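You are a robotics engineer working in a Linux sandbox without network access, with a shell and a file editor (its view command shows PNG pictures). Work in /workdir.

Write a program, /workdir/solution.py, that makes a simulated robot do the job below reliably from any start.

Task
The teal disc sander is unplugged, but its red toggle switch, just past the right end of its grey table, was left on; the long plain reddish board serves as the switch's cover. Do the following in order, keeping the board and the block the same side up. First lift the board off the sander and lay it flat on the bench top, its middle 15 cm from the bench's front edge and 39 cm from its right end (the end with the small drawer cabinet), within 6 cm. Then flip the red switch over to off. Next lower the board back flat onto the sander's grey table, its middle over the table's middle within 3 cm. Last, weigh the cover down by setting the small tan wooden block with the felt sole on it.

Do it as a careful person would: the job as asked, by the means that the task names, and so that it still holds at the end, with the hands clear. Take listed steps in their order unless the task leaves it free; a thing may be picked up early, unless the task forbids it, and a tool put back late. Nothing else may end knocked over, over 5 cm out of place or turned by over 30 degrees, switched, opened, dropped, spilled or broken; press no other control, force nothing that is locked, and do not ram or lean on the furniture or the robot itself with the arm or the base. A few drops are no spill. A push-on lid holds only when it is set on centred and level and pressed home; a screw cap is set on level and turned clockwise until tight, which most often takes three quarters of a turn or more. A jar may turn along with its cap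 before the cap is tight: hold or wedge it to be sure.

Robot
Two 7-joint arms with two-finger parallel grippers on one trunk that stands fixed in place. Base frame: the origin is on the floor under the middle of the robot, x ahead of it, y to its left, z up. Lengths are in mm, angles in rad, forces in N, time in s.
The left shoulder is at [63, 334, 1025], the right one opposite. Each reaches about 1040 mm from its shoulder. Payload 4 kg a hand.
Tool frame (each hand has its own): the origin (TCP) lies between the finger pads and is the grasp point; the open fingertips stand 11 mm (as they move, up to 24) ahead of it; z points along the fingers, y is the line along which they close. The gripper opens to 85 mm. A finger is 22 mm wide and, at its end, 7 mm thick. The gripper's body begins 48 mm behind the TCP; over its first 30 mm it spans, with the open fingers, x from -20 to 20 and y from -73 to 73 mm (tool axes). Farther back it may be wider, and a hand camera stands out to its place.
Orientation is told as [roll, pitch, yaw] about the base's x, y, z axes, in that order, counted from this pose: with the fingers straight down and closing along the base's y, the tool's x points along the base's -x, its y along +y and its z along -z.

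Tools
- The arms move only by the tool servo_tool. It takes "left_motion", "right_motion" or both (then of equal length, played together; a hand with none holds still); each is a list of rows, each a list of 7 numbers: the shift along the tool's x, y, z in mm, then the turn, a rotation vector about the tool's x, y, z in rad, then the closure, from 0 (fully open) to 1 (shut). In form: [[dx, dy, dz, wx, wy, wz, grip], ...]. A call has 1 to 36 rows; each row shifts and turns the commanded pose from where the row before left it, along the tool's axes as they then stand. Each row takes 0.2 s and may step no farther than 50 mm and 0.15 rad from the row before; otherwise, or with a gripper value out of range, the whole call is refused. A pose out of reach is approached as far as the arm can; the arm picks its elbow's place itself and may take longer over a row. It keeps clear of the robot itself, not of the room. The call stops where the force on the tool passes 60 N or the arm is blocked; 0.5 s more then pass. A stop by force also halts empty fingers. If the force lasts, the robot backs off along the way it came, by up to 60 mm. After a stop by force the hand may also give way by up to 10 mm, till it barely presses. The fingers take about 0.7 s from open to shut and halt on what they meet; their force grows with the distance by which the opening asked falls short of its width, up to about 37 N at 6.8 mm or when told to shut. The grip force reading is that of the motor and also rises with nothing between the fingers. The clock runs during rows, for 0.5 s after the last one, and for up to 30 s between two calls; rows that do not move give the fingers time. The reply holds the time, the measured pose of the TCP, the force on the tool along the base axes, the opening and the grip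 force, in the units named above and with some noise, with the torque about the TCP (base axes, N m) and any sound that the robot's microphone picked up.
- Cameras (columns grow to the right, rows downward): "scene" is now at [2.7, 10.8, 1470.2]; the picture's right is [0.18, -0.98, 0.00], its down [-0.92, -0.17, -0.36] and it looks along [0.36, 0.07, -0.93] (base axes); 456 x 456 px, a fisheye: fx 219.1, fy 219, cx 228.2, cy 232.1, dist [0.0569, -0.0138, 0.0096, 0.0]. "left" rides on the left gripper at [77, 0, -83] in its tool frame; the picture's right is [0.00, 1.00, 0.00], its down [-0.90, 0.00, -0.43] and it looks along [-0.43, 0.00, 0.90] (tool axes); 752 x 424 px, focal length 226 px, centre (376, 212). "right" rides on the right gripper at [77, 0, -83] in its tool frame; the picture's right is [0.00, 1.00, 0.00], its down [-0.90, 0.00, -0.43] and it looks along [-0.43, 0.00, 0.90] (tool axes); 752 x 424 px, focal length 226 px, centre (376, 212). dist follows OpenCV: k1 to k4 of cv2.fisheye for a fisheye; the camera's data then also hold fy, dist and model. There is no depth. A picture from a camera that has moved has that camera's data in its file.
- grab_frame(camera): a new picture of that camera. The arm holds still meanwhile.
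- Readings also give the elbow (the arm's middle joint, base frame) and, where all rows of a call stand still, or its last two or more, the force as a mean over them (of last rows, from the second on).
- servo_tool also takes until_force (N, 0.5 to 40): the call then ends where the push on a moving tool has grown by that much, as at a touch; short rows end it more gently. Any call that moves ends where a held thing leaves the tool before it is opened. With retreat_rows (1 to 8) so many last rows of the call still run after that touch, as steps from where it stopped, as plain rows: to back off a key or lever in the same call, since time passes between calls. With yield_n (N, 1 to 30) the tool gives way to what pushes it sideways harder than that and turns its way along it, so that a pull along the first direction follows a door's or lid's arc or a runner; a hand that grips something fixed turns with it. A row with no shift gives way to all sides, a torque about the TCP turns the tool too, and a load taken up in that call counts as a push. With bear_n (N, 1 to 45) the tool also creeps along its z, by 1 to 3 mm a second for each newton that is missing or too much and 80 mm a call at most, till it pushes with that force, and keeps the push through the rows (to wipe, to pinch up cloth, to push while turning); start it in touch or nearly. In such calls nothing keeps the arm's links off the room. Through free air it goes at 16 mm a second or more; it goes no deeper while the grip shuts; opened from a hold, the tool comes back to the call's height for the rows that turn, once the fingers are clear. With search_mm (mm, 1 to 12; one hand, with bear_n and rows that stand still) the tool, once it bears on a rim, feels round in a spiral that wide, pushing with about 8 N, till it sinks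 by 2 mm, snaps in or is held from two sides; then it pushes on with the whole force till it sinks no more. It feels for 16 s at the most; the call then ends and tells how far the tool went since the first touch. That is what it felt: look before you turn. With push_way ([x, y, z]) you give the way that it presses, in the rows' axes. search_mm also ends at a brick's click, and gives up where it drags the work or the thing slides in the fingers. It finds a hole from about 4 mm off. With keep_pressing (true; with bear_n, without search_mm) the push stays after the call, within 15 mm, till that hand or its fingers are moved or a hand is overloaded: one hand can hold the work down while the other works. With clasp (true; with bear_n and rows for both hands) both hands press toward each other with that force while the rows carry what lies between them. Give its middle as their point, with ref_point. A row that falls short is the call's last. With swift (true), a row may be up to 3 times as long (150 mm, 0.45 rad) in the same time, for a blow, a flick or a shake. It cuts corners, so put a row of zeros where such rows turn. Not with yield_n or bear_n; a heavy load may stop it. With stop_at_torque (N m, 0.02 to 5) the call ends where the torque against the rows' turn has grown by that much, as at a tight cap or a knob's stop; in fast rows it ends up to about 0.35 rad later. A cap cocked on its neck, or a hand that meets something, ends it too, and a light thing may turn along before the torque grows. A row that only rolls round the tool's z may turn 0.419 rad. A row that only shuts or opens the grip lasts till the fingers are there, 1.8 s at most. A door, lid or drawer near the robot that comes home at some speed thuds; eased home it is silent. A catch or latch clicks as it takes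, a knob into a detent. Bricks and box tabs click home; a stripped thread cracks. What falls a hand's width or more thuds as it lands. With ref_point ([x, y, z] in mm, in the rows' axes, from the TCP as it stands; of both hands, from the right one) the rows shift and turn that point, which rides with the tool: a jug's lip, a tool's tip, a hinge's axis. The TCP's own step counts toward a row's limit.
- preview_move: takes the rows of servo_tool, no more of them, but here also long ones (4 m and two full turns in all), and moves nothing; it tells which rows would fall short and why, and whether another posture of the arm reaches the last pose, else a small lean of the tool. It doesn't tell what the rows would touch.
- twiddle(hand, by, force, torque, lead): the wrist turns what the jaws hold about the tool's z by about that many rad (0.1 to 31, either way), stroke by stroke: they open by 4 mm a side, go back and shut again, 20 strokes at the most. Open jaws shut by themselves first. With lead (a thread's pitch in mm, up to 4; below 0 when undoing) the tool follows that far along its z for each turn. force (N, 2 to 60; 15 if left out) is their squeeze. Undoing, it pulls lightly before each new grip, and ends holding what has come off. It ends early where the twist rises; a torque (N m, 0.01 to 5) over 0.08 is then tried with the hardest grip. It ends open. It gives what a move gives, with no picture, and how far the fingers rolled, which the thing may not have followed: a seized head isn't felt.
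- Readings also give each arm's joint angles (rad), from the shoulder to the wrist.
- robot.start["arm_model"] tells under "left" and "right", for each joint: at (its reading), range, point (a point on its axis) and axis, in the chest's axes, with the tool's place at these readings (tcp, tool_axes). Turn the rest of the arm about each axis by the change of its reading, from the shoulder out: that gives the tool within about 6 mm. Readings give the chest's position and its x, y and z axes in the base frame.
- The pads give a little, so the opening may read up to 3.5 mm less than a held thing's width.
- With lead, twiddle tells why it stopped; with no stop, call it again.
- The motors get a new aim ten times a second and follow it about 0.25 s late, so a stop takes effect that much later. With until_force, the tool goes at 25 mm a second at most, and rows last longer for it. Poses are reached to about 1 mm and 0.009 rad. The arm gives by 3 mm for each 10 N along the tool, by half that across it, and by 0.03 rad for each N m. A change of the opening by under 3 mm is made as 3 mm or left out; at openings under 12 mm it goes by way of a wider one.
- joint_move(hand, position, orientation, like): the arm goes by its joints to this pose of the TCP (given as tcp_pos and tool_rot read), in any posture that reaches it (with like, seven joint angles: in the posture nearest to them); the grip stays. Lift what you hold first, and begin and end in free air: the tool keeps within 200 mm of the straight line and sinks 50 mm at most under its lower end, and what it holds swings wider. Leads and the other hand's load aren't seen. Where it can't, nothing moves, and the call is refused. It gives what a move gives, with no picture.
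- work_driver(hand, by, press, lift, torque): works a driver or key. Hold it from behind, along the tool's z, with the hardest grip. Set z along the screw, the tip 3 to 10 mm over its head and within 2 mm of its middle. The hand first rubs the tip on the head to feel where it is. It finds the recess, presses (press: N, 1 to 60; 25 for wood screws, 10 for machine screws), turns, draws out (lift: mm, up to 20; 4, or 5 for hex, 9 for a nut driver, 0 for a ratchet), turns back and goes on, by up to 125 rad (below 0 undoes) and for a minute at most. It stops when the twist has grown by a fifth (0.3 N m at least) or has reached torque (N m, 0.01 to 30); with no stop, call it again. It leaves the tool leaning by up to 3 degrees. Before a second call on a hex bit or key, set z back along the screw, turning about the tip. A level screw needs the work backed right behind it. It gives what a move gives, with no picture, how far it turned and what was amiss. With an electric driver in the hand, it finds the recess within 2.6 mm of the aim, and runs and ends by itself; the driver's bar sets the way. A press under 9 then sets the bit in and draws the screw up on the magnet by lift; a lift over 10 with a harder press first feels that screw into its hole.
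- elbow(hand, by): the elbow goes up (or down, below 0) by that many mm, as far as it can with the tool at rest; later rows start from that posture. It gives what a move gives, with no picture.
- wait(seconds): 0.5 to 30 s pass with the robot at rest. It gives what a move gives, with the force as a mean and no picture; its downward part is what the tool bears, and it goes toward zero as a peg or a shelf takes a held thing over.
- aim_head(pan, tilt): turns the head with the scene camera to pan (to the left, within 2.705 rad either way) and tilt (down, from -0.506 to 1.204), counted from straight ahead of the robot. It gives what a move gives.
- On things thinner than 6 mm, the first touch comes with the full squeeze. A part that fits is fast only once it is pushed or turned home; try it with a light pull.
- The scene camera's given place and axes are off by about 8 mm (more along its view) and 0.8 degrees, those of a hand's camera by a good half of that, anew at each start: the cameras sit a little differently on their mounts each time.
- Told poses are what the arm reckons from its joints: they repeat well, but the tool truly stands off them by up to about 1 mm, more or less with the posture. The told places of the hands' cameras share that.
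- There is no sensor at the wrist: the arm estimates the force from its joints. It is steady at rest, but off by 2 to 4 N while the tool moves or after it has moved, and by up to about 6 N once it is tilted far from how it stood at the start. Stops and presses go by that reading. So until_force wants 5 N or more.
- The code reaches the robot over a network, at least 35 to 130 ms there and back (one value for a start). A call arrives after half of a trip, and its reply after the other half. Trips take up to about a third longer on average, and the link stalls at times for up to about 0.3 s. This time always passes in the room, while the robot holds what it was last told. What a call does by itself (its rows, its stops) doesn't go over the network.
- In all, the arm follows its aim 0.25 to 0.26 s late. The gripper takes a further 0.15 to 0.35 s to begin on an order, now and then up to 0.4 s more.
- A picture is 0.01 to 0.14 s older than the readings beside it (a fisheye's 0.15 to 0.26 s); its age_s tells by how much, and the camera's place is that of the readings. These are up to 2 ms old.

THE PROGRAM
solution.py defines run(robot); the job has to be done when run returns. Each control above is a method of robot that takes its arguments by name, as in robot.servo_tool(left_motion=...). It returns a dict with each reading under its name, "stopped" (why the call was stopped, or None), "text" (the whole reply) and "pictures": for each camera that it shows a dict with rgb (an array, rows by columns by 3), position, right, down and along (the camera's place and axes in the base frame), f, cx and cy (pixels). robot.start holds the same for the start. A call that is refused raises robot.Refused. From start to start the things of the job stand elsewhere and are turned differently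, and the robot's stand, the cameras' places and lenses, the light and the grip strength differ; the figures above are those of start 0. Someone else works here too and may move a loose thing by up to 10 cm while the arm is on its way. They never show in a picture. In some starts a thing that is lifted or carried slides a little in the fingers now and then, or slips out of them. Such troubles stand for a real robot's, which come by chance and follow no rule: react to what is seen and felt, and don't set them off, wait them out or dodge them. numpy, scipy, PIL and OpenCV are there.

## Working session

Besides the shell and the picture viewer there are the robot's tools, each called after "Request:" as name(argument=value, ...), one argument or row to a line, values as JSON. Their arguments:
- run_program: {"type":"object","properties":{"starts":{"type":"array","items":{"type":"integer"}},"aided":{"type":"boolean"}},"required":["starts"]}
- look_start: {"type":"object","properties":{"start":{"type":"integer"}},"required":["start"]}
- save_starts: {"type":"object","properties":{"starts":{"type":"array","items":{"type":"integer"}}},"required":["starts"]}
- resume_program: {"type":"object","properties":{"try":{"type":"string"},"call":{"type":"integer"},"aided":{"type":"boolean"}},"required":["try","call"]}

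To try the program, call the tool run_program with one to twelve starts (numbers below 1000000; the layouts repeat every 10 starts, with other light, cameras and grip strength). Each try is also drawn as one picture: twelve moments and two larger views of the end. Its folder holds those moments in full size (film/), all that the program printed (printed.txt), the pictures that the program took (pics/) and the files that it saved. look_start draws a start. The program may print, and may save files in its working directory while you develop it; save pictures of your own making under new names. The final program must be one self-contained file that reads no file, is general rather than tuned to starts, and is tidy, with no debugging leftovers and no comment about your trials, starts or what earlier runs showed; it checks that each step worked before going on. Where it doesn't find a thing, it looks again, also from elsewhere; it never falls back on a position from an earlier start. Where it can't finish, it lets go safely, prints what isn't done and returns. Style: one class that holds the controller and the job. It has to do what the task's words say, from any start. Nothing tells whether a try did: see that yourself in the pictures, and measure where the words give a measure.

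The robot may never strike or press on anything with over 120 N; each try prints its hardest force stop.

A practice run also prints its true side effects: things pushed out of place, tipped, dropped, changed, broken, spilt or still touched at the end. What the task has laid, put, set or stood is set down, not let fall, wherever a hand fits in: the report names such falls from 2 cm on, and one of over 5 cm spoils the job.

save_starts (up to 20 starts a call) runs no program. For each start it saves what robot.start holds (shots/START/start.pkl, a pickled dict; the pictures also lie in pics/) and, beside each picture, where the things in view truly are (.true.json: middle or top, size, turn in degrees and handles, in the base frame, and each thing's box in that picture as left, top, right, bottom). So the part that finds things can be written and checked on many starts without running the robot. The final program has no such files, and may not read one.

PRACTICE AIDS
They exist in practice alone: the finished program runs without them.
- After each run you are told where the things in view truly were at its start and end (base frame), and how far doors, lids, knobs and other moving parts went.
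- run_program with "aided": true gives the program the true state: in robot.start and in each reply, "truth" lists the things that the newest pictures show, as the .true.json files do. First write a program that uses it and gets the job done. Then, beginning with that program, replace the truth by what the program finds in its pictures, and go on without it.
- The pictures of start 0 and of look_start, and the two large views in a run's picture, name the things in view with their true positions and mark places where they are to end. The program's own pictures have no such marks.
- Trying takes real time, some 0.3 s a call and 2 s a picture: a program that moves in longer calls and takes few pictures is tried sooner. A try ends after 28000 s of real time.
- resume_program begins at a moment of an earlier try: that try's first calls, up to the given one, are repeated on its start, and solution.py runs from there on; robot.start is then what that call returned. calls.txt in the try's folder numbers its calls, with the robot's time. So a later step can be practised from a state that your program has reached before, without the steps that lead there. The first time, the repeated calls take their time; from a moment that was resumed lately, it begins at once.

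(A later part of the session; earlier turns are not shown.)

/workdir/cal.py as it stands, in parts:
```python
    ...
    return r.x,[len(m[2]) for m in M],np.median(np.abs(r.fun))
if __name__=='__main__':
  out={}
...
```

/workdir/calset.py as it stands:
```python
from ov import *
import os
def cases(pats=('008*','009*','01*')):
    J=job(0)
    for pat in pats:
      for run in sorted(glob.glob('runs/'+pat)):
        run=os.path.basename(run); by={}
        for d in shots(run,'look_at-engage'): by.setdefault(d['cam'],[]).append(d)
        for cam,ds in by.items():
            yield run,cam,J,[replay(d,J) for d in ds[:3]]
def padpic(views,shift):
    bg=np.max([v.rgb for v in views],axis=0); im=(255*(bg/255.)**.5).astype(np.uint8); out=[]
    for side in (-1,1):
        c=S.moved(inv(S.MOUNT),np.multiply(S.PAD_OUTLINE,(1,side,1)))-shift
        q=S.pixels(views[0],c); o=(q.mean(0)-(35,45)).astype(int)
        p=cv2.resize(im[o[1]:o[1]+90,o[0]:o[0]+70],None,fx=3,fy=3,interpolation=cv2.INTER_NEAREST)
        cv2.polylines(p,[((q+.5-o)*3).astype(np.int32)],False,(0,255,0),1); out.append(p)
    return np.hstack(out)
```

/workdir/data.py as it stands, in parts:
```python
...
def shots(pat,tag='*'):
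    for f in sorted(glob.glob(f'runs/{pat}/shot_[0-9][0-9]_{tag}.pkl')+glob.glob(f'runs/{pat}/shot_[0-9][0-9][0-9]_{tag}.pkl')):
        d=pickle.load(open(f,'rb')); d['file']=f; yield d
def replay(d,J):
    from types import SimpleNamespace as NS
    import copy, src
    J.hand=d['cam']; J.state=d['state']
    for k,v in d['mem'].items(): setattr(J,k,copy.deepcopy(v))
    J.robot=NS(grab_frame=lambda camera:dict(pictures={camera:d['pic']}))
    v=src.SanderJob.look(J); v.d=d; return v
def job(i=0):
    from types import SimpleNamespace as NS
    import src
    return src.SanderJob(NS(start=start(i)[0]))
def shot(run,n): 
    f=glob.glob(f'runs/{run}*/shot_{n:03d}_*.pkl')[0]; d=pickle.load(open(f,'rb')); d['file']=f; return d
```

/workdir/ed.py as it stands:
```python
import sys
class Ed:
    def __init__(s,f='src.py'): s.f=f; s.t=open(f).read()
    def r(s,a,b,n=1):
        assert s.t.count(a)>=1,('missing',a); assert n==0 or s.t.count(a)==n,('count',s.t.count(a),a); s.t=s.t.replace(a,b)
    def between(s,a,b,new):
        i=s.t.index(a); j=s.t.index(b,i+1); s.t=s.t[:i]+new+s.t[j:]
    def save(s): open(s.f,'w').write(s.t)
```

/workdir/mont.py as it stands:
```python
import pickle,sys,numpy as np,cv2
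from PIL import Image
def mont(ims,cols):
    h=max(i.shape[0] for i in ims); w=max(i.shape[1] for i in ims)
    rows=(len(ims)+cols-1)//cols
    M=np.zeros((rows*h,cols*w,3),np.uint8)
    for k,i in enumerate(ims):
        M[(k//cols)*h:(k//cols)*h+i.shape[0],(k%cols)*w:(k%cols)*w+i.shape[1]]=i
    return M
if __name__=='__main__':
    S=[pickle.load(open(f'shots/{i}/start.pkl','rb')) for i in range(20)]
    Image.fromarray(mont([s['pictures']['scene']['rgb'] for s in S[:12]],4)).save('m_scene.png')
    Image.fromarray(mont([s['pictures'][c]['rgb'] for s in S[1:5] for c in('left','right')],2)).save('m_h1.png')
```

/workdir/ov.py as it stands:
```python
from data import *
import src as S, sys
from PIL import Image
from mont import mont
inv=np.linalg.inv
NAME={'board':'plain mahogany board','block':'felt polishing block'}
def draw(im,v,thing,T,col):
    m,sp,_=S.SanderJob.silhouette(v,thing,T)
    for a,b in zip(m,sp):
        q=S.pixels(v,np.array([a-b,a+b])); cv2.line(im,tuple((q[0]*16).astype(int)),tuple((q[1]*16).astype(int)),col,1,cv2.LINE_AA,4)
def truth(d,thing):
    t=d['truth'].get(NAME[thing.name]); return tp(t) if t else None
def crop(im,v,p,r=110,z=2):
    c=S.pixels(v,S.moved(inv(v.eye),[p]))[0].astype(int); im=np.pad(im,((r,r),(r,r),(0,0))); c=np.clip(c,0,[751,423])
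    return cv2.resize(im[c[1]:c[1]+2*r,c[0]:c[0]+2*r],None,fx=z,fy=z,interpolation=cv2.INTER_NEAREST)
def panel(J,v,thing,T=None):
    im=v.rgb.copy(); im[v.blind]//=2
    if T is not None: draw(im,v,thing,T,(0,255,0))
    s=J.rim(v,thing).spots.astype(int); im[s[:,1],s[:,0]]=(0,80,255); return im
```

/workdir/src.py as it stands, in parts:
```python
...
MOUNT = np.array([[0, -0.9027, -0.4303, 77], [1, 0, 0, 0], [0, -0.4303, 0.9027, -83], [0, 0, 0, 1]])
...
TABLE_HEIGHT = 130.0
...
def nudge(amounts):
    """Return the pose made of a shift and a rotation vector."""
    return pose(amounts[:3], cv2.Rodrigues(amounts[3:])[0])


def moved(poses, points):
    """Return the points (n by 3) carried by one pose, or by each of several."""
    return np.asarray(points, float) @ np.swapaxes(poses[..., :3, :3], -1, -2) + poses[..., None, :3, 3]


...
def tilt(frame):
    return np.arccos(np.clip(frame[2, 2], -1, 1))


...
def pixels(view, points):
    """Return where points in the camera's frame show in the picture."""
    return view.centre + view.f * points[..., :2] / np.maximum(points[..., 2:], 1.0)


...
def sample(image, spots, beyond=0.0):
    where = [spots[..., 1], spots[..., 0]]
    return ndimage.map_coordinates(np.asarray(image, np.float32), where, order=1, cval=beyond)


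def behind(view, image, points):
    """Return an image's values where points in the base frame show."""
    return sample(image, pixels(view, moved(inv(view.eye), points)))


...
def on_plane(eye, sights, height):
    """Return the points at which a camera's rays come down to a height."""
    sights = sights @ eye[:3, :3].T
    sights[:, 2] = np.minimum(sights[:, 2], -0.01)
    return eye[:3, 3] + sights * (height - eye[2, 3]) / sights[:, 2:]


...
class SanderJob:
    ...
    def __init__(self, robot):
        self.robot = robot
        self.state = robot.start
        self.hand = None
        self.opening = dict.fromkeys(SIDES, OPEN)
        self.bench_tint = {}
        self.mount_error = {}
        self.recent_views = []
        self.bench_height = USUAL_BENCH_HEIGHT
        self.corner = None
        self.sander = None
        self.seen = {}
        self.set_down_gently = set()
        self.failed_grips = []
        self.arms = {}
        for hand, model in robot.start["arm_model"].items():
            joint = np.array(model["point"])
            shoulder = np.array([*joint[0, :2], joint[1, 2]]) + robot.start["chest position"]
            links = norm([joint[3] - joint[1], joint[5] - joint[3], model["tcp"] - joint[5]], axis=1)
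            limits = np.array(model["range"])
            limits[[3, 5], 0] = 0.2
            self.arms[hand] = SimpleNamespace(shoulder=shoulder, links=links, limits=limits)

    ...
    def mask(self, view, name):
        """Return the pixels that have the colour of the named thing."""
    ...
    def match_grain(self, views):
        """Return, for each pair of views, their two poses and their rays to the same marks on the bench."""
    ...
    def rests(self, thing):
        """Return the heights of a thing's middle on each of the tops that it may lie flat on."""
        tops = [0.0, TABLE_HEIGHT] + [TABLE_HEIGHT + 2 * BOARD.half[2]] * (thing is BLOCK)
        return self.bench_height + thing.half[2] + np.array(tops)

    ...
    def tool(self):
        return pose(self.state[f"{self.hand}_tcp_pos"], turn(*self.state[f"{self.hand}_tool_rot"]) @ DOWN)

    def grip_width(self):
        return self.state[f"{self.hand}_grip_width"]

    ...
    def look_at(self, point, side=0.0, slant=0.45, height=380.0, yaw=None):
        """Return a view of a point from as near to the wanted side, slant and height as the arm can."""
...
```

View /workdir/v.png

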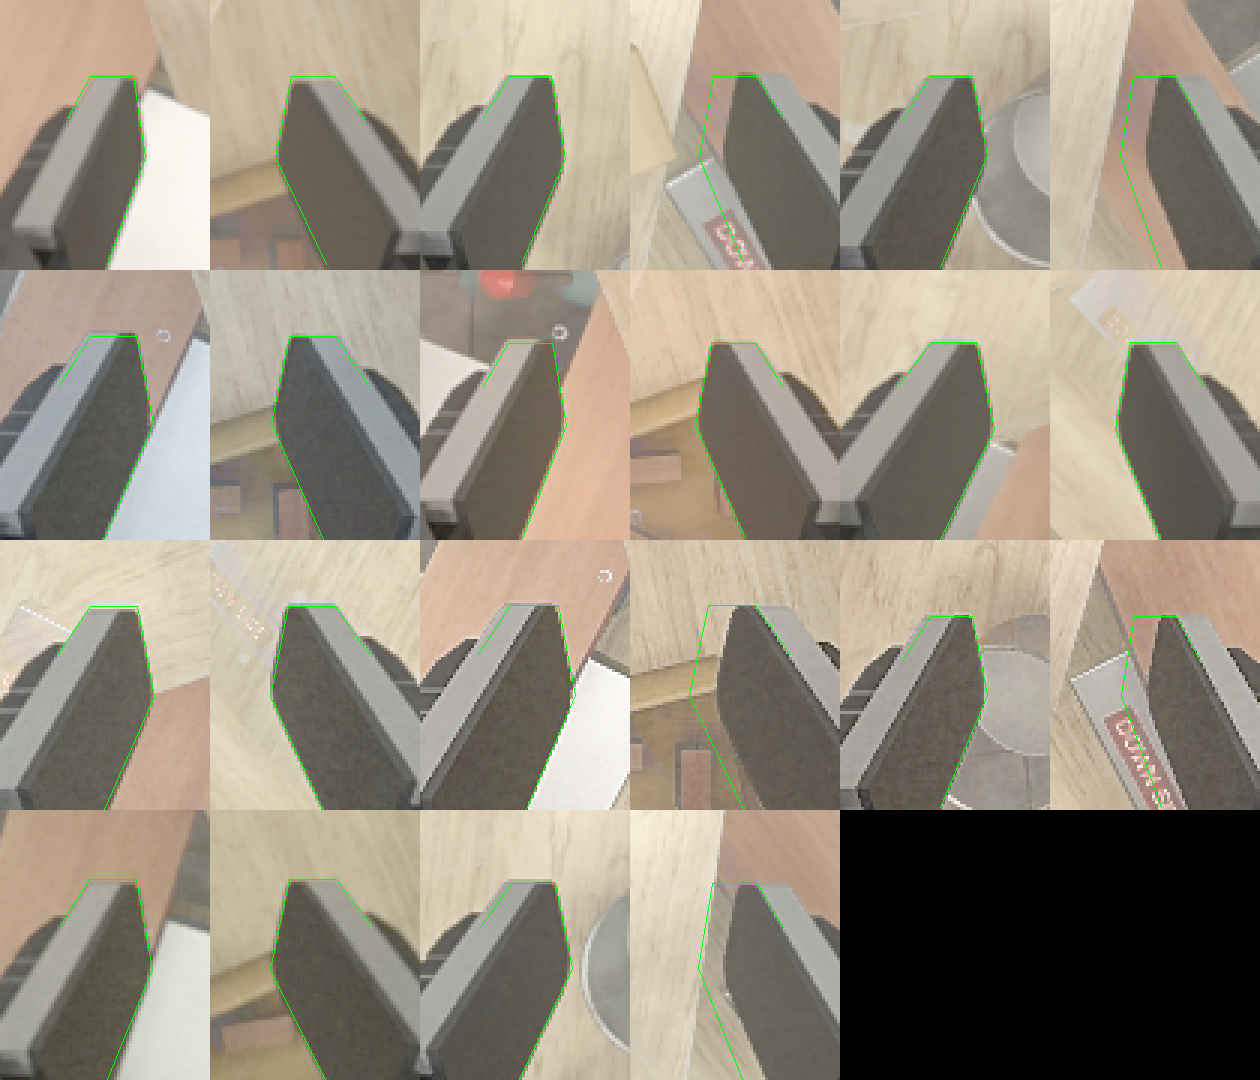

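```bash
cd /workdir; cat > t10.py <<'E'
from calset import *
import itertools
from scipy.optimize import least_squares
from numpy.linalg import norm
C=pickle.load(open('cal.pkl','rb'))
OUT=((9.6,44.7,-15),(9.6,44.7,10),(9.6,42.5,10),(-9.6,42.5,10),(-9.6,42.5,-15))
def outline(view,OUT,n=8):
    points,outward,seg=[],[],[]
    for side in (-1,1):
        corners=S.moved(inv(S.MOUNT),np.multiply(OUT,(1,side,1)))
        for k,(b,e) in enumerate(zip(corners,corners[1:])):
            if k==1: continue
            edge=np.diff(S.pixels(view,np.array([b,e])),axis=0)[0]
            points.extend(np.linspace(b,e,n+2)[1:-1]); outward.extend([side*np.array([-edge[1],edge[0]])/norm(edge)]*n); seg+= [k+4*(side>0)]*n
    return np.array(points),np.array(outward),np.array(seg)
def coarse(views,points,outward):
    bg=np.max([v.light for v in views],axis=0); shift=np.zeros(3)
    shifts=np.array(list(itertools.product(np.linspace(-18,18,37),repeat=3)))
    spots=S.pixels(views[0],points-shifts[:,None])
    c=np.tanh(S.sample(bg,spots+2*outward)-S.sample(bg,spots-2*outward)).mean(1)
    b=c.argmax(); far=norm(shifts-shifts[b],axis=1)>6
    return shifts[b],c[b],c[far].max()
def edges(views,points,outward,shift):
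    bg=np.max([cv2.GaussianBlur(v.rgb[...,1].astype(np.float32),(0,0),.7) for v in views],axis=0)
    spots=S.pixels(views[0],points-shift); t=np.arange(-3,3.01,.1)
    P=spots[:,None]+t[:,None]*outward[:,None]
    g=S.sample(bg,P+.7*outward[:,None])-S.sample(bg,P-.7*outward[:,None])
    return P[np.arange(len(P)),g.argmax(1)],g.max(1)
if __name__=='__main__':
  R=[]
  for run,cam,views,pairs in C:
    points,outward,seg=outline(views[0],OUT)
    shift,c,c2=coarse(views,points,outward); E,g=edges(views,points,outward,shift)
    def mis(a,mode):
        err=S.nudge(np.r_[6*a[:3],.008*a[3:6]]); h=880+(30*a[6] if mode&1 else 0); k=1+(.01*a[7] if mode&2 else 0); K=np.array([1/k,1/k,1])
        q=S.pixels(views[0],S.moved(inv(err),points)/K); r=((q-E)*outward).sum(1)/.5
        gaps=[S.on_plane(e@err,s*K,h)-S.on_plane(o@err,t*K,h) for e,s,o,t in pairs]
        return np.concatenate([r,*(x[:,:2].ravel() for x in gaps),a])
    out=[]
    for mode in (1,2,3):
        a=np.r_[shift/6,np.zeros(5)]
        for sc in (15,4,1.5): a=least_squares(mis,a,loss='cauchy',f_scale=sc,args=(mode,)).x
        r=mis(a,mode); out.append((a,r))
    a,r=out[0]; R.append([np.median(r[:len(seg)][seg==k])*.5 for k in np.unique(seg)])
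    print(run[4:],cam[0],f'{c:.2f} {c2:.2f}',(6*a[:3]).round(1),f'h {30*a[6]:.1f} | f {out[1][0][7]:.2f} | h {30*out[2][0][6]:.1f} f {out[2][0][7]:.2f}', [round(float(np.median(abs(r[len(seg):-8]))),2) for a,r in out])
  print(np.mean(R,0).round(2),np.std(R,0).round(2))
E
python t10.py
```

```text
start20 r 0.69 0.47 [-0.3  4.3  8.7] h -0.4 | f -0.07 | h -0.3 f -0.06 [0.62, 0.62, 0.62]
start20 l 0.71 0.51 [ 0.3  4.  -0. ] h 1.3 | f 1.61 | h 2.0 f 1.68 [1.17, 1.1, 1.1]
start22 r 0.80 0.55 [-1.2 -0.5 -6.4] h -0.7 | f 0.28 | h -0.7 f 0.24 [0.8, 0.8, 0.8]
start24 r 0.70 0.47 [-0.7 -5.2  2.1] h 0.5 | f -0.47 | h 0.4 f -0.46 [0.42, 0.41, 0.41]
start24 l 0.71 0.49 [-0.2  2.5  8.6] h -0.3 | f -0.33 | h -0.6 f -0.39 [0.39, 0.4, 0.39]
start25 r 0.70 0.48 [ 0.3  0.9 -2.6] h -0.2 | f -0.86 | h -0.2 f -0.86 [0.42, 0.4, 0.39]
start25 l 0.67 0.49 [ 0.4  0.9 -2.6] h -0.2 | f 0.37 | h 0.1 f 0.38 [0.45, 0.45, 0.45]
start26 l 0.76 0.50 [-1.   3.2  4.9] h -0.1 | f 0.20 | h 166.4 f 4272.28 [0.71, 0.71, 0.17]
start28 r 0.79 0.55 [ 1.4 -2.  -6.6] h -0.1 | f -0.43 | h -0.1 f -0.43 [0.5, 0.49, 0.49]
start29 r 0.68 0.47 [0.6 1.8 3.3] h -0.4 | f 0.13 | h -0.4 f 0.11 [0.38, 0.38, 0.38]
start29 l 0.75 0.54 [-1.3  3.2 -6.3] h -0.4 | f 0.07 | h 172.9 f 3349.29 [0.85, 0.85, 0.21]
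start37 r 0.71 0.50 [ -6.8  -1.5 -11.2] h -0.8 | f 0.37 | h -0.8 f 0.36 [0.34, 0.33, 0.34]
start37 l 0.70 0.52 [-2.5  3.1 -5.2] h -1.1 | f -0.05 | h -1.1 f -0.09 [0.42, 0.45, 0.42]
start0 r 0.72 0.51 [ 2.5 -2.7 -5.1] h 1.2 | f -0.57 | h 1.4 f -0.67 [0.5, 0.46, 0.48]
start0 l 0.67 0.50 [ 1.4 -3.9 -5.3] h -0.7 | f -0.14 | h -0.7 f -0.18 [0.51, 0.5, 0.5]
start1 r 0.78 0.55 [ 0.8 -4.5 -1.7] h 0.3 | f 0.48 | h 0.4 f 0.49 [0.45, 0.45, 0.44]
start2 r 0.77 0.53 [-2.2  1.2 -1.1] h -0.2 | f 0.26 | h -0.1 f 0.26 [0.74, 0.74, 0.74]
start3 l 0.77 0.55 [ 0.1  2.2 -4.3] h 0.7 | f 0.81 | h 1.4 f 0.99 [0.49, 0.46, 0.45]
start4 r 0.69 0.48 [-1.4 -1.9 -0.1] h -0.2 | f -0.39 | h -0.2 f -0.38 [0.61, 0.61, 0.6]
start4 l 0.72 0.49 [-3.7  2.5 -5.1] h -0.4 | f 0.29 | h -0.3 f 0.28 [0.67, 0.7, 0.7]
start5 r 0.61 0.46 [-1.5 -2.1  4.8] h -0.2 | f 0.39 | h -0.2 f 0.39 [0.37, 0.36, 0.36]
start5 l 0.65 0.49 [6.2 2.7 2.1] h 0.8 | f -0.14 | h 0.8 f -0.12 [0.73, 0.72, 0.74]
start30 r 0.69 0.50 [-2.7 -1.6 -7.9] h -0.4 | f -0.37 | h -0.4 f -0.37 [0.35, 0.35, 0.34]
start30 l 0.72 0.51 [1.1 1.6 0.5] h 0.1 | f 0.62 | h 0.3 f 0.64 [0.62, 0.6, 0.6]
start31 r 0.81 0.56 [ 2.8  3.8 -3.2] h 1.3 | f -1.13 | h 1.3 f -1.11 [0.47, 0.44, 0.44]
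start32 r 0.73 0.52 [-1.5  0.9  1.5] h 0.8 | f -0.78 | h 1.1 f -0.88 [0.83, 0.82, 0.83]
start33 l 0.79 0.56 [ 1.4  1.7 -6.8] h 0.9 | f -0.23 | h 0.8 f -0.13 [0.48, 0.49, 0.48]
start34 r 0.74 0.52 [-3.8 -5.5 -9.5] h 0.4 | f -0.03 | h 0.4 f -0.02 [0.58, 0.58, 0.58]
start34 l 0.72 0.53 [ 0.6 -1.2 -0.1] h -1.6 | f 0.86 | h -1.2 f 0.77 [0.69, 0.64, 0.64]
start35 r 0.71 0.49 [-1.9  1.5  8. ] h -0.6 | f -0.50 | h -0.6 f -0.51 [0.62, 0.62, 0.62]
start35 l 0.71 0.51 [ 1.9 -4.  -5.3] h 3.9 | f -1.56 | h 3.7 f -1.50 [0.89, 0.89, 0.79]
start36 l 0.78 0.53 [ 3.2 -1.6  2.5] h 0.4 | f 0.71 | h 0.8 f 0.82 [0.44, 0.44, 0.44]
start38 r 0.78 0.51 [ 0.4 -2.9  0.3] h 0.4 | f 0.47 | h 0.4 f 0.49 [0.57, 0.57, 0.57]
start39 r 0.75 0.51 [-4.1  2.6 -0.2] h -2.4 | f 2.31 | h -1.7 f 2.23 [0.77, 0.66, 0.65]
start39 l 0.73 0.54 [ 1.9  1.5 -0.1] h 0.2 | f 1.04 | h 0.6 f 1.09 [0.55, 0.5, 0.5]
start41 r 0.75 0.52 [ 1.9  4.1 -0.2] h -0.6 | f 0.57 | h -0.6 f 0.57 [0.64, 0.64, 0.63]
start43 l 0.77 0.53 [-1.4  0.7  0.9] h 0.1 | f 0.14 | h 92.2 f 148.73 [1.47, 1.46, 4.36]
start47 r 0.69 0.49 [-0.1 -0.5 -3.2] h -0.2 | f -0.26 | h -0.2 f -0.25 [0.32, 0.32, 0.32]
start47 l 0.70 0.49 [-0.7 -0.  -2.4] h -0.3 | f 0.80 | h 0.0 f 0.80 [0.48, 0.47, 0.47]
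[-0.78 -0.06 -0.64 -0.8  -0.08 -0.65] [0.52 0.1  0.4  0.55 0.1  0.48]
```

```bash
cd /workdir; cat > t11.py <<'E'
from t10 import *
from scipy.sparse import lil_matrix
D=[]
for run,cam,views,pairs in C:
    points,outward,seg=outline(views[0],OUT); shift,c,c2=coarse(views,points,outward); E,g=edges(views,points,outward,shift)
    D.append((views,pairs,outward,E,shift,seg))
def mk(g): return ((9.6+g[0],44.7+g[1],-15),(9.6+g[0],44.7+g[1],10+g[3]),(9.6+g[0],42.5+g[4],10+g[3]),(-9.6+g[2],42.5+g[4],10+g[3]),(-9.6+g[2],42.5+g[4],-15))
def one(d,a,g,h=880):
    views,pairs,outward,E,_,seg=d; points=outline(views[0],mk(g))[0]
    err=S.nudge(np.r_[6*a[:3],.008*a[3:6]]); q=S.pixels(views[0],S.moved(inv(err),points)); r=((q-E)*outward).sum(1)/.5
    return np.concatenate([r,*((S.on_plane(e@err,s,h)-S.on_plane(o@err,t,h))[:,:2].ravel() for e,s,o,t in pairs),a])
A=[np.r_[d[4]/6,np.zeros(3)] for d in D]; g=np.zeros(5)
for sc in (15,4,1.5): A=[least_squares(lambda a:one(d,a,g),a,loss='cauchy',f_scale=sc).x for d,a in zip(D,A)]
n=[len(one(d,a,g)) for d,a in zip(D,A)]; sp=lil_matrix((sum(n)+5,6*len(D)+5)); o=0
for i,k in enumerate(n): sp[o:o+k,6*i:6*i+6]=1; o+=k
sp[:,-5:]=1
x=least_squares(lambda x:np.concatenate([one(d,x[6*i:6*i+6],x[-5:]) for i,d in enumerate(D)]+[x[-5:]*3]),np.r_[np.ravel(A),g],jac_sparsity=sp,loss='cauchy',f_scale=1.5,max_nfev=25).x
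g=x[-5:]; print(g.round(2),np.round(mk(g),2)); A=x[:-5].reshape(-1,6); print((A*[6,6,6,.46,.46,.46]).mean(0).round(2),(A*[6,6,6,.46,.46,.46]).std(0).round(2))
R=np.array([[np.median(one(d,a,g)[:48][d[5]==k])*.5 for k in np.unique(d[5])] for d,a in zip(D,A)]); print(R.mean(0).round(2),R.std(0).round(2))
H=[30*least_squares(lambda b:np.r_[one(d,b[:6],g,880+30*b[6]),b[6]],np.r_[a,0],loss='cauchy',f_scale=1.5).x[6] for d,a in zip(D,A)]; print(np.round(H,1))
E
time python t11.py
```

```text
[ 0.2   0.3  -0.19 -0.1  -0.17] [[  9.8   45.   -15.  ]
 [  9.8   45.     9.9 ]
 [  9.8   42.33   9.9 ]
 [ -9.79  42.33   9.9 ]
 [ -9.79  42.33 -15.  ]]
[-0.25  0.13 -1.31 -0.06 -0.01  0.02] [2.3  2.71 4.69 0.25 0.27 0.32]
[-0.04  0.06 -0.1  -0.05  0.05 -0.11] [0.44 0.12 0.39 0.5  0.11 0.4 ]
[ 0.5  0.1 -0.5  0.3  0.   0.9 -0.2  0.7  0.3 -0.4 -0.  -0.8 -0.4  1.7
 -0.5  0.4 -0.4 -0.5  0.8  0.3 -0.1  1.2  0.1 -0.8  2.1  2.   1.3  1.
 -1.3  0.4  5.1  0.3 -0.9 -3.4 -0.9 -0.4  0.7  0.1 -0.5]
real	0m15.640s
user	0m18.661s
sys	0m1.205s
```

```bash
cd /workdir; cat > e2.py <<'E'
from ed import Ed
e=Ed()
e.r('''PAD_OUTLINE = ((9.6, 50.3, -2), (9.6, 50.3, 10), (9.6, 42.5, 10), (-9.6, 42.5, 10), (-9.6, 42.5, -15))
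''','''PAD_EDGES = (((9.8, 45.0, -15.0), (9.8, 45.0, 9.9)),
             ((9.8, 42.3, 9.9), (-9.8, 42.3, 9.9)),
             ((-9.8, 42.3, 9.9), (-9.8, 42.3, -15.0)))
''')
e.between('''    @staticmethod
    def find_mount_shift''','''    # ----------------------------------------------------------- finding things''','''    @staticmethod
    def find_pads(views):
        """Return points round the open pads, the ways outward, where they show and the camera's rough shift."""
        points, outward = [], []
        for side, edge in itertools.product((-1, 1), PAD_EDGES):
            ends = moved(inv(MOUNT), np.multiply(edge, (1, side, 1)))
            run, rise = np.diff(pixels(views[0], ends), axis=0)[0]
            points.extend(np.linspace(*ends, 10)[1:-1])
            outward.extend([side * np.array([-rise, run]) / np.hypot(run, rise)] * 8)
        points, outward = np.array(points), np.array(outward)
        light = np.max([view.light for view in views], axis=0)

        shifts = np.array(list(itertools.product(np.arange(-18.0, 19.0), repeat=3)))
        spots = pixels(views[0], points - shifts[:, None])
        contrast = np.tanh(sample(light, spots + 2 * outward) - sample(light, spots - 2 * outward))
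        best = contrast.sum(axis=1).argmax()

        spots = spots[best] + np.linspace(-3, 3, 61)[:, None, None] * outward
        slopes = sample(np.exp(light), spots + 0.7 * outward) - sample(np.exp(light), spots - 0.7 * outward)
        return points, outward, spots[slopes.argmax(axis=0), np.arange(len(points))], shifts[best]

    def calibrate(self, views):
        """Work out how the camera sits on its mount, and the bench's height, from the pads and the grain."""
        pairs = self.match_grain(views)
        if sum(len(pair[1]) for pair in pairs) < 60:
            return False
        points, outward, spots, shift = self.find_pads(views)
        units = np.array([6, 6, 6, 0.008, 0.008, 0.008, 2 if self.mount_error else 30])

        def misfits(amounts):
            error, height = nudge((amounts * units)[:6]), self.bench_height + amounts[6] * units[6]
            pads = 2 * ((pixels(views[0], moved(inv(error), points)) - spots) * outward).sum(axis=1)
            grain = [on_plane(eye @ error, sights, height) - on_plane(other @ error, others, height)
                     for eye, sights, other, others in pairs]
            return np.concatenate([pads, np.concatenate(grain)[:, :2].ravel(), amounts])

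        best = np.r_[shift, np.zeros(4)] / units
        for scale in (15.0, 4.0, 1.5):
            best = least_squares(misfits, best, loss="cauchy", f_scale=scale).x
        left_over = np.abs(misfits(best))
        if np.percentile(left_over[:len(points)], 70) > 3 or np.median(left_over) > 2.5:
            return False
        if not self.mount_error:
            self.bench_height += best[6] * units[6]
        self.mount_error[self.hand] = nudge((best * units)[:6])
        for view in views:
            view.eye = view.eye @ self.mount_error[self.hand]
        return True

''')
e.save()
E
python e2.py; cat > t9.py <<'E'
from calset import *
import time,os
H=[]
for run,cam,J,views in cases():
    out=[]
    sv=[d for d in shots(run,'look_at-survey') if d['cam']==cam][:1]
    sets=[views]
    if sv: sv[0]['mem']['mount_error']={}; sets.append(views+[replay(sv[0],J)])
    for vs in sets:
        J.mount_error={}; J.bench_height=880.; J.hand=cam
        eyes=[v.eye for v in vs]; t=time.time(); ok=J.calibrate(vs)
        for v,e in zip(vs,eyes): v.eye=e
        out.append(round(J.bench_height-880,1) if ok else None)
    H.append(out)
print(H, time.time()-t)
E
python t9.py
```

```text
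[[np.float64(0.5), np.float64(0.2)], [np.float64(-0.1)], [np.float64(-0.6), np.float64(0.3)], [np.float64(0.2), np.float64(0.3)], [np.float64(-0.0)], [np.float64(0.8), np.float64(0.6)], [np.float64(-0.3)], [np.float64(0.6), np.float64(0.6)], [np.float64(0.2), np.float64(-0.7)], [np.float64(-0.5), np.float64(0.1)], [np.float64(-0.1)], [np.float64(-0.9), np.float64(-1.2)], [np.float64(-0.4)], [np.float64(1.6), np.float64(-0.0)], [np.float64(-0.6)], [np.float64(0.4), np.float64(0.2)], [np.float64(-0.5), np.float64(-0.6)], [np.float64(-0.7), np.float64(0.5)], [np.float64(0.8), np.float64(0.8)], [np.float64(0.2)], [np.float64(-0.3), np.float64(0.1)], [np.float64(1.1)], [np.float64(0.2), np.float64(0.3)], [np.float64(-0.9)], [np.float64(1.9), np.float64(1.1)], [np.float64(1.8), np.float64(1.2)], [np.float64(1.2), np.float64(0.1)], [np.float64(0.9), np.float64(0.7)], [np.float64(-1.4)], [np.float64(0.3), np.float64(0.5)], [np.float64(5.1)], [np.float64(0.3), np.float64(1.2)], [np.float64(-1.1), np.float64(-0.5)], [np.float64(-3.6), np.float64(-1.5)], [np.float64(-1.1)], [np.float64(-0.4), np.float64(-0.8)], [np.float64(0.5), np.float64(0.9)], [np.float64(-0.0), np.float64(0.0)], [np.float64(-0.4)]] 0.7818202972412109
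```

```bash
cd /workdir; cat > e3.py <<'E'
from ed import Ed
e=Ed()
e.between('''        spots = moved(self.sander, [(-20, -280, -TABLE_HEIGHT), (-20, 280, -TABLE_HEIGHT)])''','''        self.mount_error[hand] = np.eye(4)''','''        sides = [moved(self.sander, [(-20, y, -TABLE_HEIGHT), (60, y / 2, -TABLE_HEIGHT)]) for y in (-280, 280)]
        views = []
        for spot, nearby in sorted(sides, key=lambda side: abs(norm(side[0] - self.arms[hand].shoulder) - 560)):
            views += [self.look_at(spot, 1.2, 0.2, 360), self.look_at(spot, 0, 0.26, 500),
                      self.look_at(spot, -1.2, 0.2, 360), self.look_at(nearby, -0.4, 0.26, 450)]
            if self.calibrate(views):
                return
''')
e.r('''        return np.abs(self.rests(thing) - frame[2, 3]).min() < 5 and rise.max() < 9 and tilt(frame) < 0.5
''','''        above = frame[2, 3] - self.rests(thing)
        return np.any((above > -12) & (above < 5)) and rise.max() < 9 and tilt(frame) < 0.5
''')
e.save()
E
python e3.py; cat > t12.py <<'E'
from ov import *
import os
from numpy.linalg import norm
J=job(0)
for run in sorted(glob.glob('runs/008*')+glob.glob('runs/010*')):
    run=os.path.basename(run); prev=None; line={}
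    if run.endswith('35'): continue
    for d in shots(run):
        if d['tag'].startswith('look_again-take'): prev=d; ref=None
        if not d['tag'].startswith('grip_as_seen'): continue
        J.hand=d['cam']; J.state=d['state']; T=J.tool(); w=J.grip_width()
        thing=S.BOARD if 56<w<62.5 else S.BLOCK; t=d['truth'].get(NAME[thing.name]); t0=prev['truth'].get(NAME[thing.name])
        if not t or not t0: continue
        J.state=prev['state']; T0=J.tool()
        p=S.moved(inv(T),[t['centre']])[0]; p0=S.moved(inv(T0),[t0['centre']])[0]
        line.setdefault((prev['file'][-30:-20],thing.name),[]).append(((p-p0).round().astype(int).tolist(),t['tilt']))
    for k,v in line.items():
        if max(norm(a) for a,b in v)>5 or max(b for a,b in v)>2: print(run[4:],k[0][-3:],k[1],v)
E
python t12.py
```

```text
start20 009 board [([0, -1, 1], 0), ([0, -2, 0], 0), ([0, -2, 6], 1), ([0, -2, 5], 0)]
start20 021 board [([0, 1, 0], 0), ([0, 0, 8], 4), ([0, 0, 8], 0)]
start20 039 block [([0, 0, 0], 0), ([1, 0, 1], 4), ([-1, 1, 6], 0), ([-2, 1, 7], 5)]
start22 035 block [([0, 0, 0], 0), ([0, -1, 0], 4), ([-1, 0, 0], 0), ([0, 0, 0], 1)]
start24 035 block [([0, -2, 0], 0), ([-1, -2, -1], 0), ([-2, -2, 6], 2), ([-2, -3, 6], 4)]
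start25 033 block [([0, 1, 0], 0), ([0, 0, 1], 0), ([-1, 0, 0], 0), ([-1, 0, 0], 3)]
start26 031 block [([0, 0, 0], 0), ([-1, 0, 0], 3), ([0, 0, 0], 3)]
start28 031 block [([1, 0, 1], 0), ([1, 0, 0], 6), ([1, 0, 1], 7)]
start29 032 block [([0, 0, 1], 0), ([0, 0, 0], 10), ([0, -1, 1], 3)]
start37 035 block [([1, 0, 1], 0), ([0, 0, 0], 5), ([0, 0, 1], 7), ([0, 0, 0], 7)]
start30 021 board [([0, 0, -1], 1), ([-2, -3, 16], 5), ([-6, -2, 33], 7)]
start31 009 board [([-1, 0, 0], 0), ([0, 0, 0], 0), ([0, 0, 9], 4), ([2, 0, 16], 5)]
start36 009 board [([0, -1, 0], 0), ([-2, -2, 8], 4), ([-2, -2, 8], 0)]
start38 009 board [([0, 0, 0], 1), ([0, 1, 12], 6), ([0, 0, 12], 0), ([-1, 1, 12], 0)]
start39 009 board [([0, 0, 2], 0), ([0, 0, 9], 3), ([0, -1, 8], 0), ([-1, 0, 8], 0)]
start39 021 board [([0, -3, 2], 0), ([0, -2, 7], 2), ([0, -1, 7], 0)]
start39 035 block [([0, 0, 0], 0), ([0, -1, 3], 9), ([0, -1, 2], 9), ([1, -1, 3], 1)]
start41 033 block [([0, -1, 1], 0), ([1, 0, 0], 10), ([0, -1, 1], 16)]
```

```bash
cd /workdir; cat > t7.py <<'E'
from ov import *
J=job(0); ims=[]
for run,n in [('009_start3',8),('009_start3',9),('009_start3',10),('009_start3',11)]:
    d=shot(run,n); v=replay(d,J)
    f=lambda a:np.clip(128+a*400,0,255).astype(np.uint8)
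    m=np.stack([J.mask(v,'block'),J.mask(v,'table'),(v.red+v.yellow<-0.12)&(v.red>-.25)],-1).astype(np.uint8)*255
    ims.append(np.vstack([crop(np.dstack([f(v.red+v.yellow)]*3),v,(193,606,900),r=36,z=3),crop(m,v,(193,606,900),r=36,z=3)]))
    if n>=10:
        P=np.array([[193,606,908.]]); print([S.behind(v,a,P).round(2) for a in (v.red,v.yellow,v.light)])
    if n==9:
        c=S.pixels(v,S.moved(inv(v.eye),[(193,606,900)]))[0].astype(int); y,x=c[1]+1,c[0]-4; print(v.red[y,x],v.yellow[y,x],v.light[y,x])
Image.fromarray(mont(ims,4)).save('v.png')
E
python t7.py
```

```text
-0.039714575 -0.067970276 -0.41326904
[array([-0.1], dtype=float32), array([-0.16], dtype=float32), array([0.16], dtype=float32)]
[array([-0.1], dtype=float32), array([-0.16], dtype=float32), array([0.12], dtype=float32)]
```

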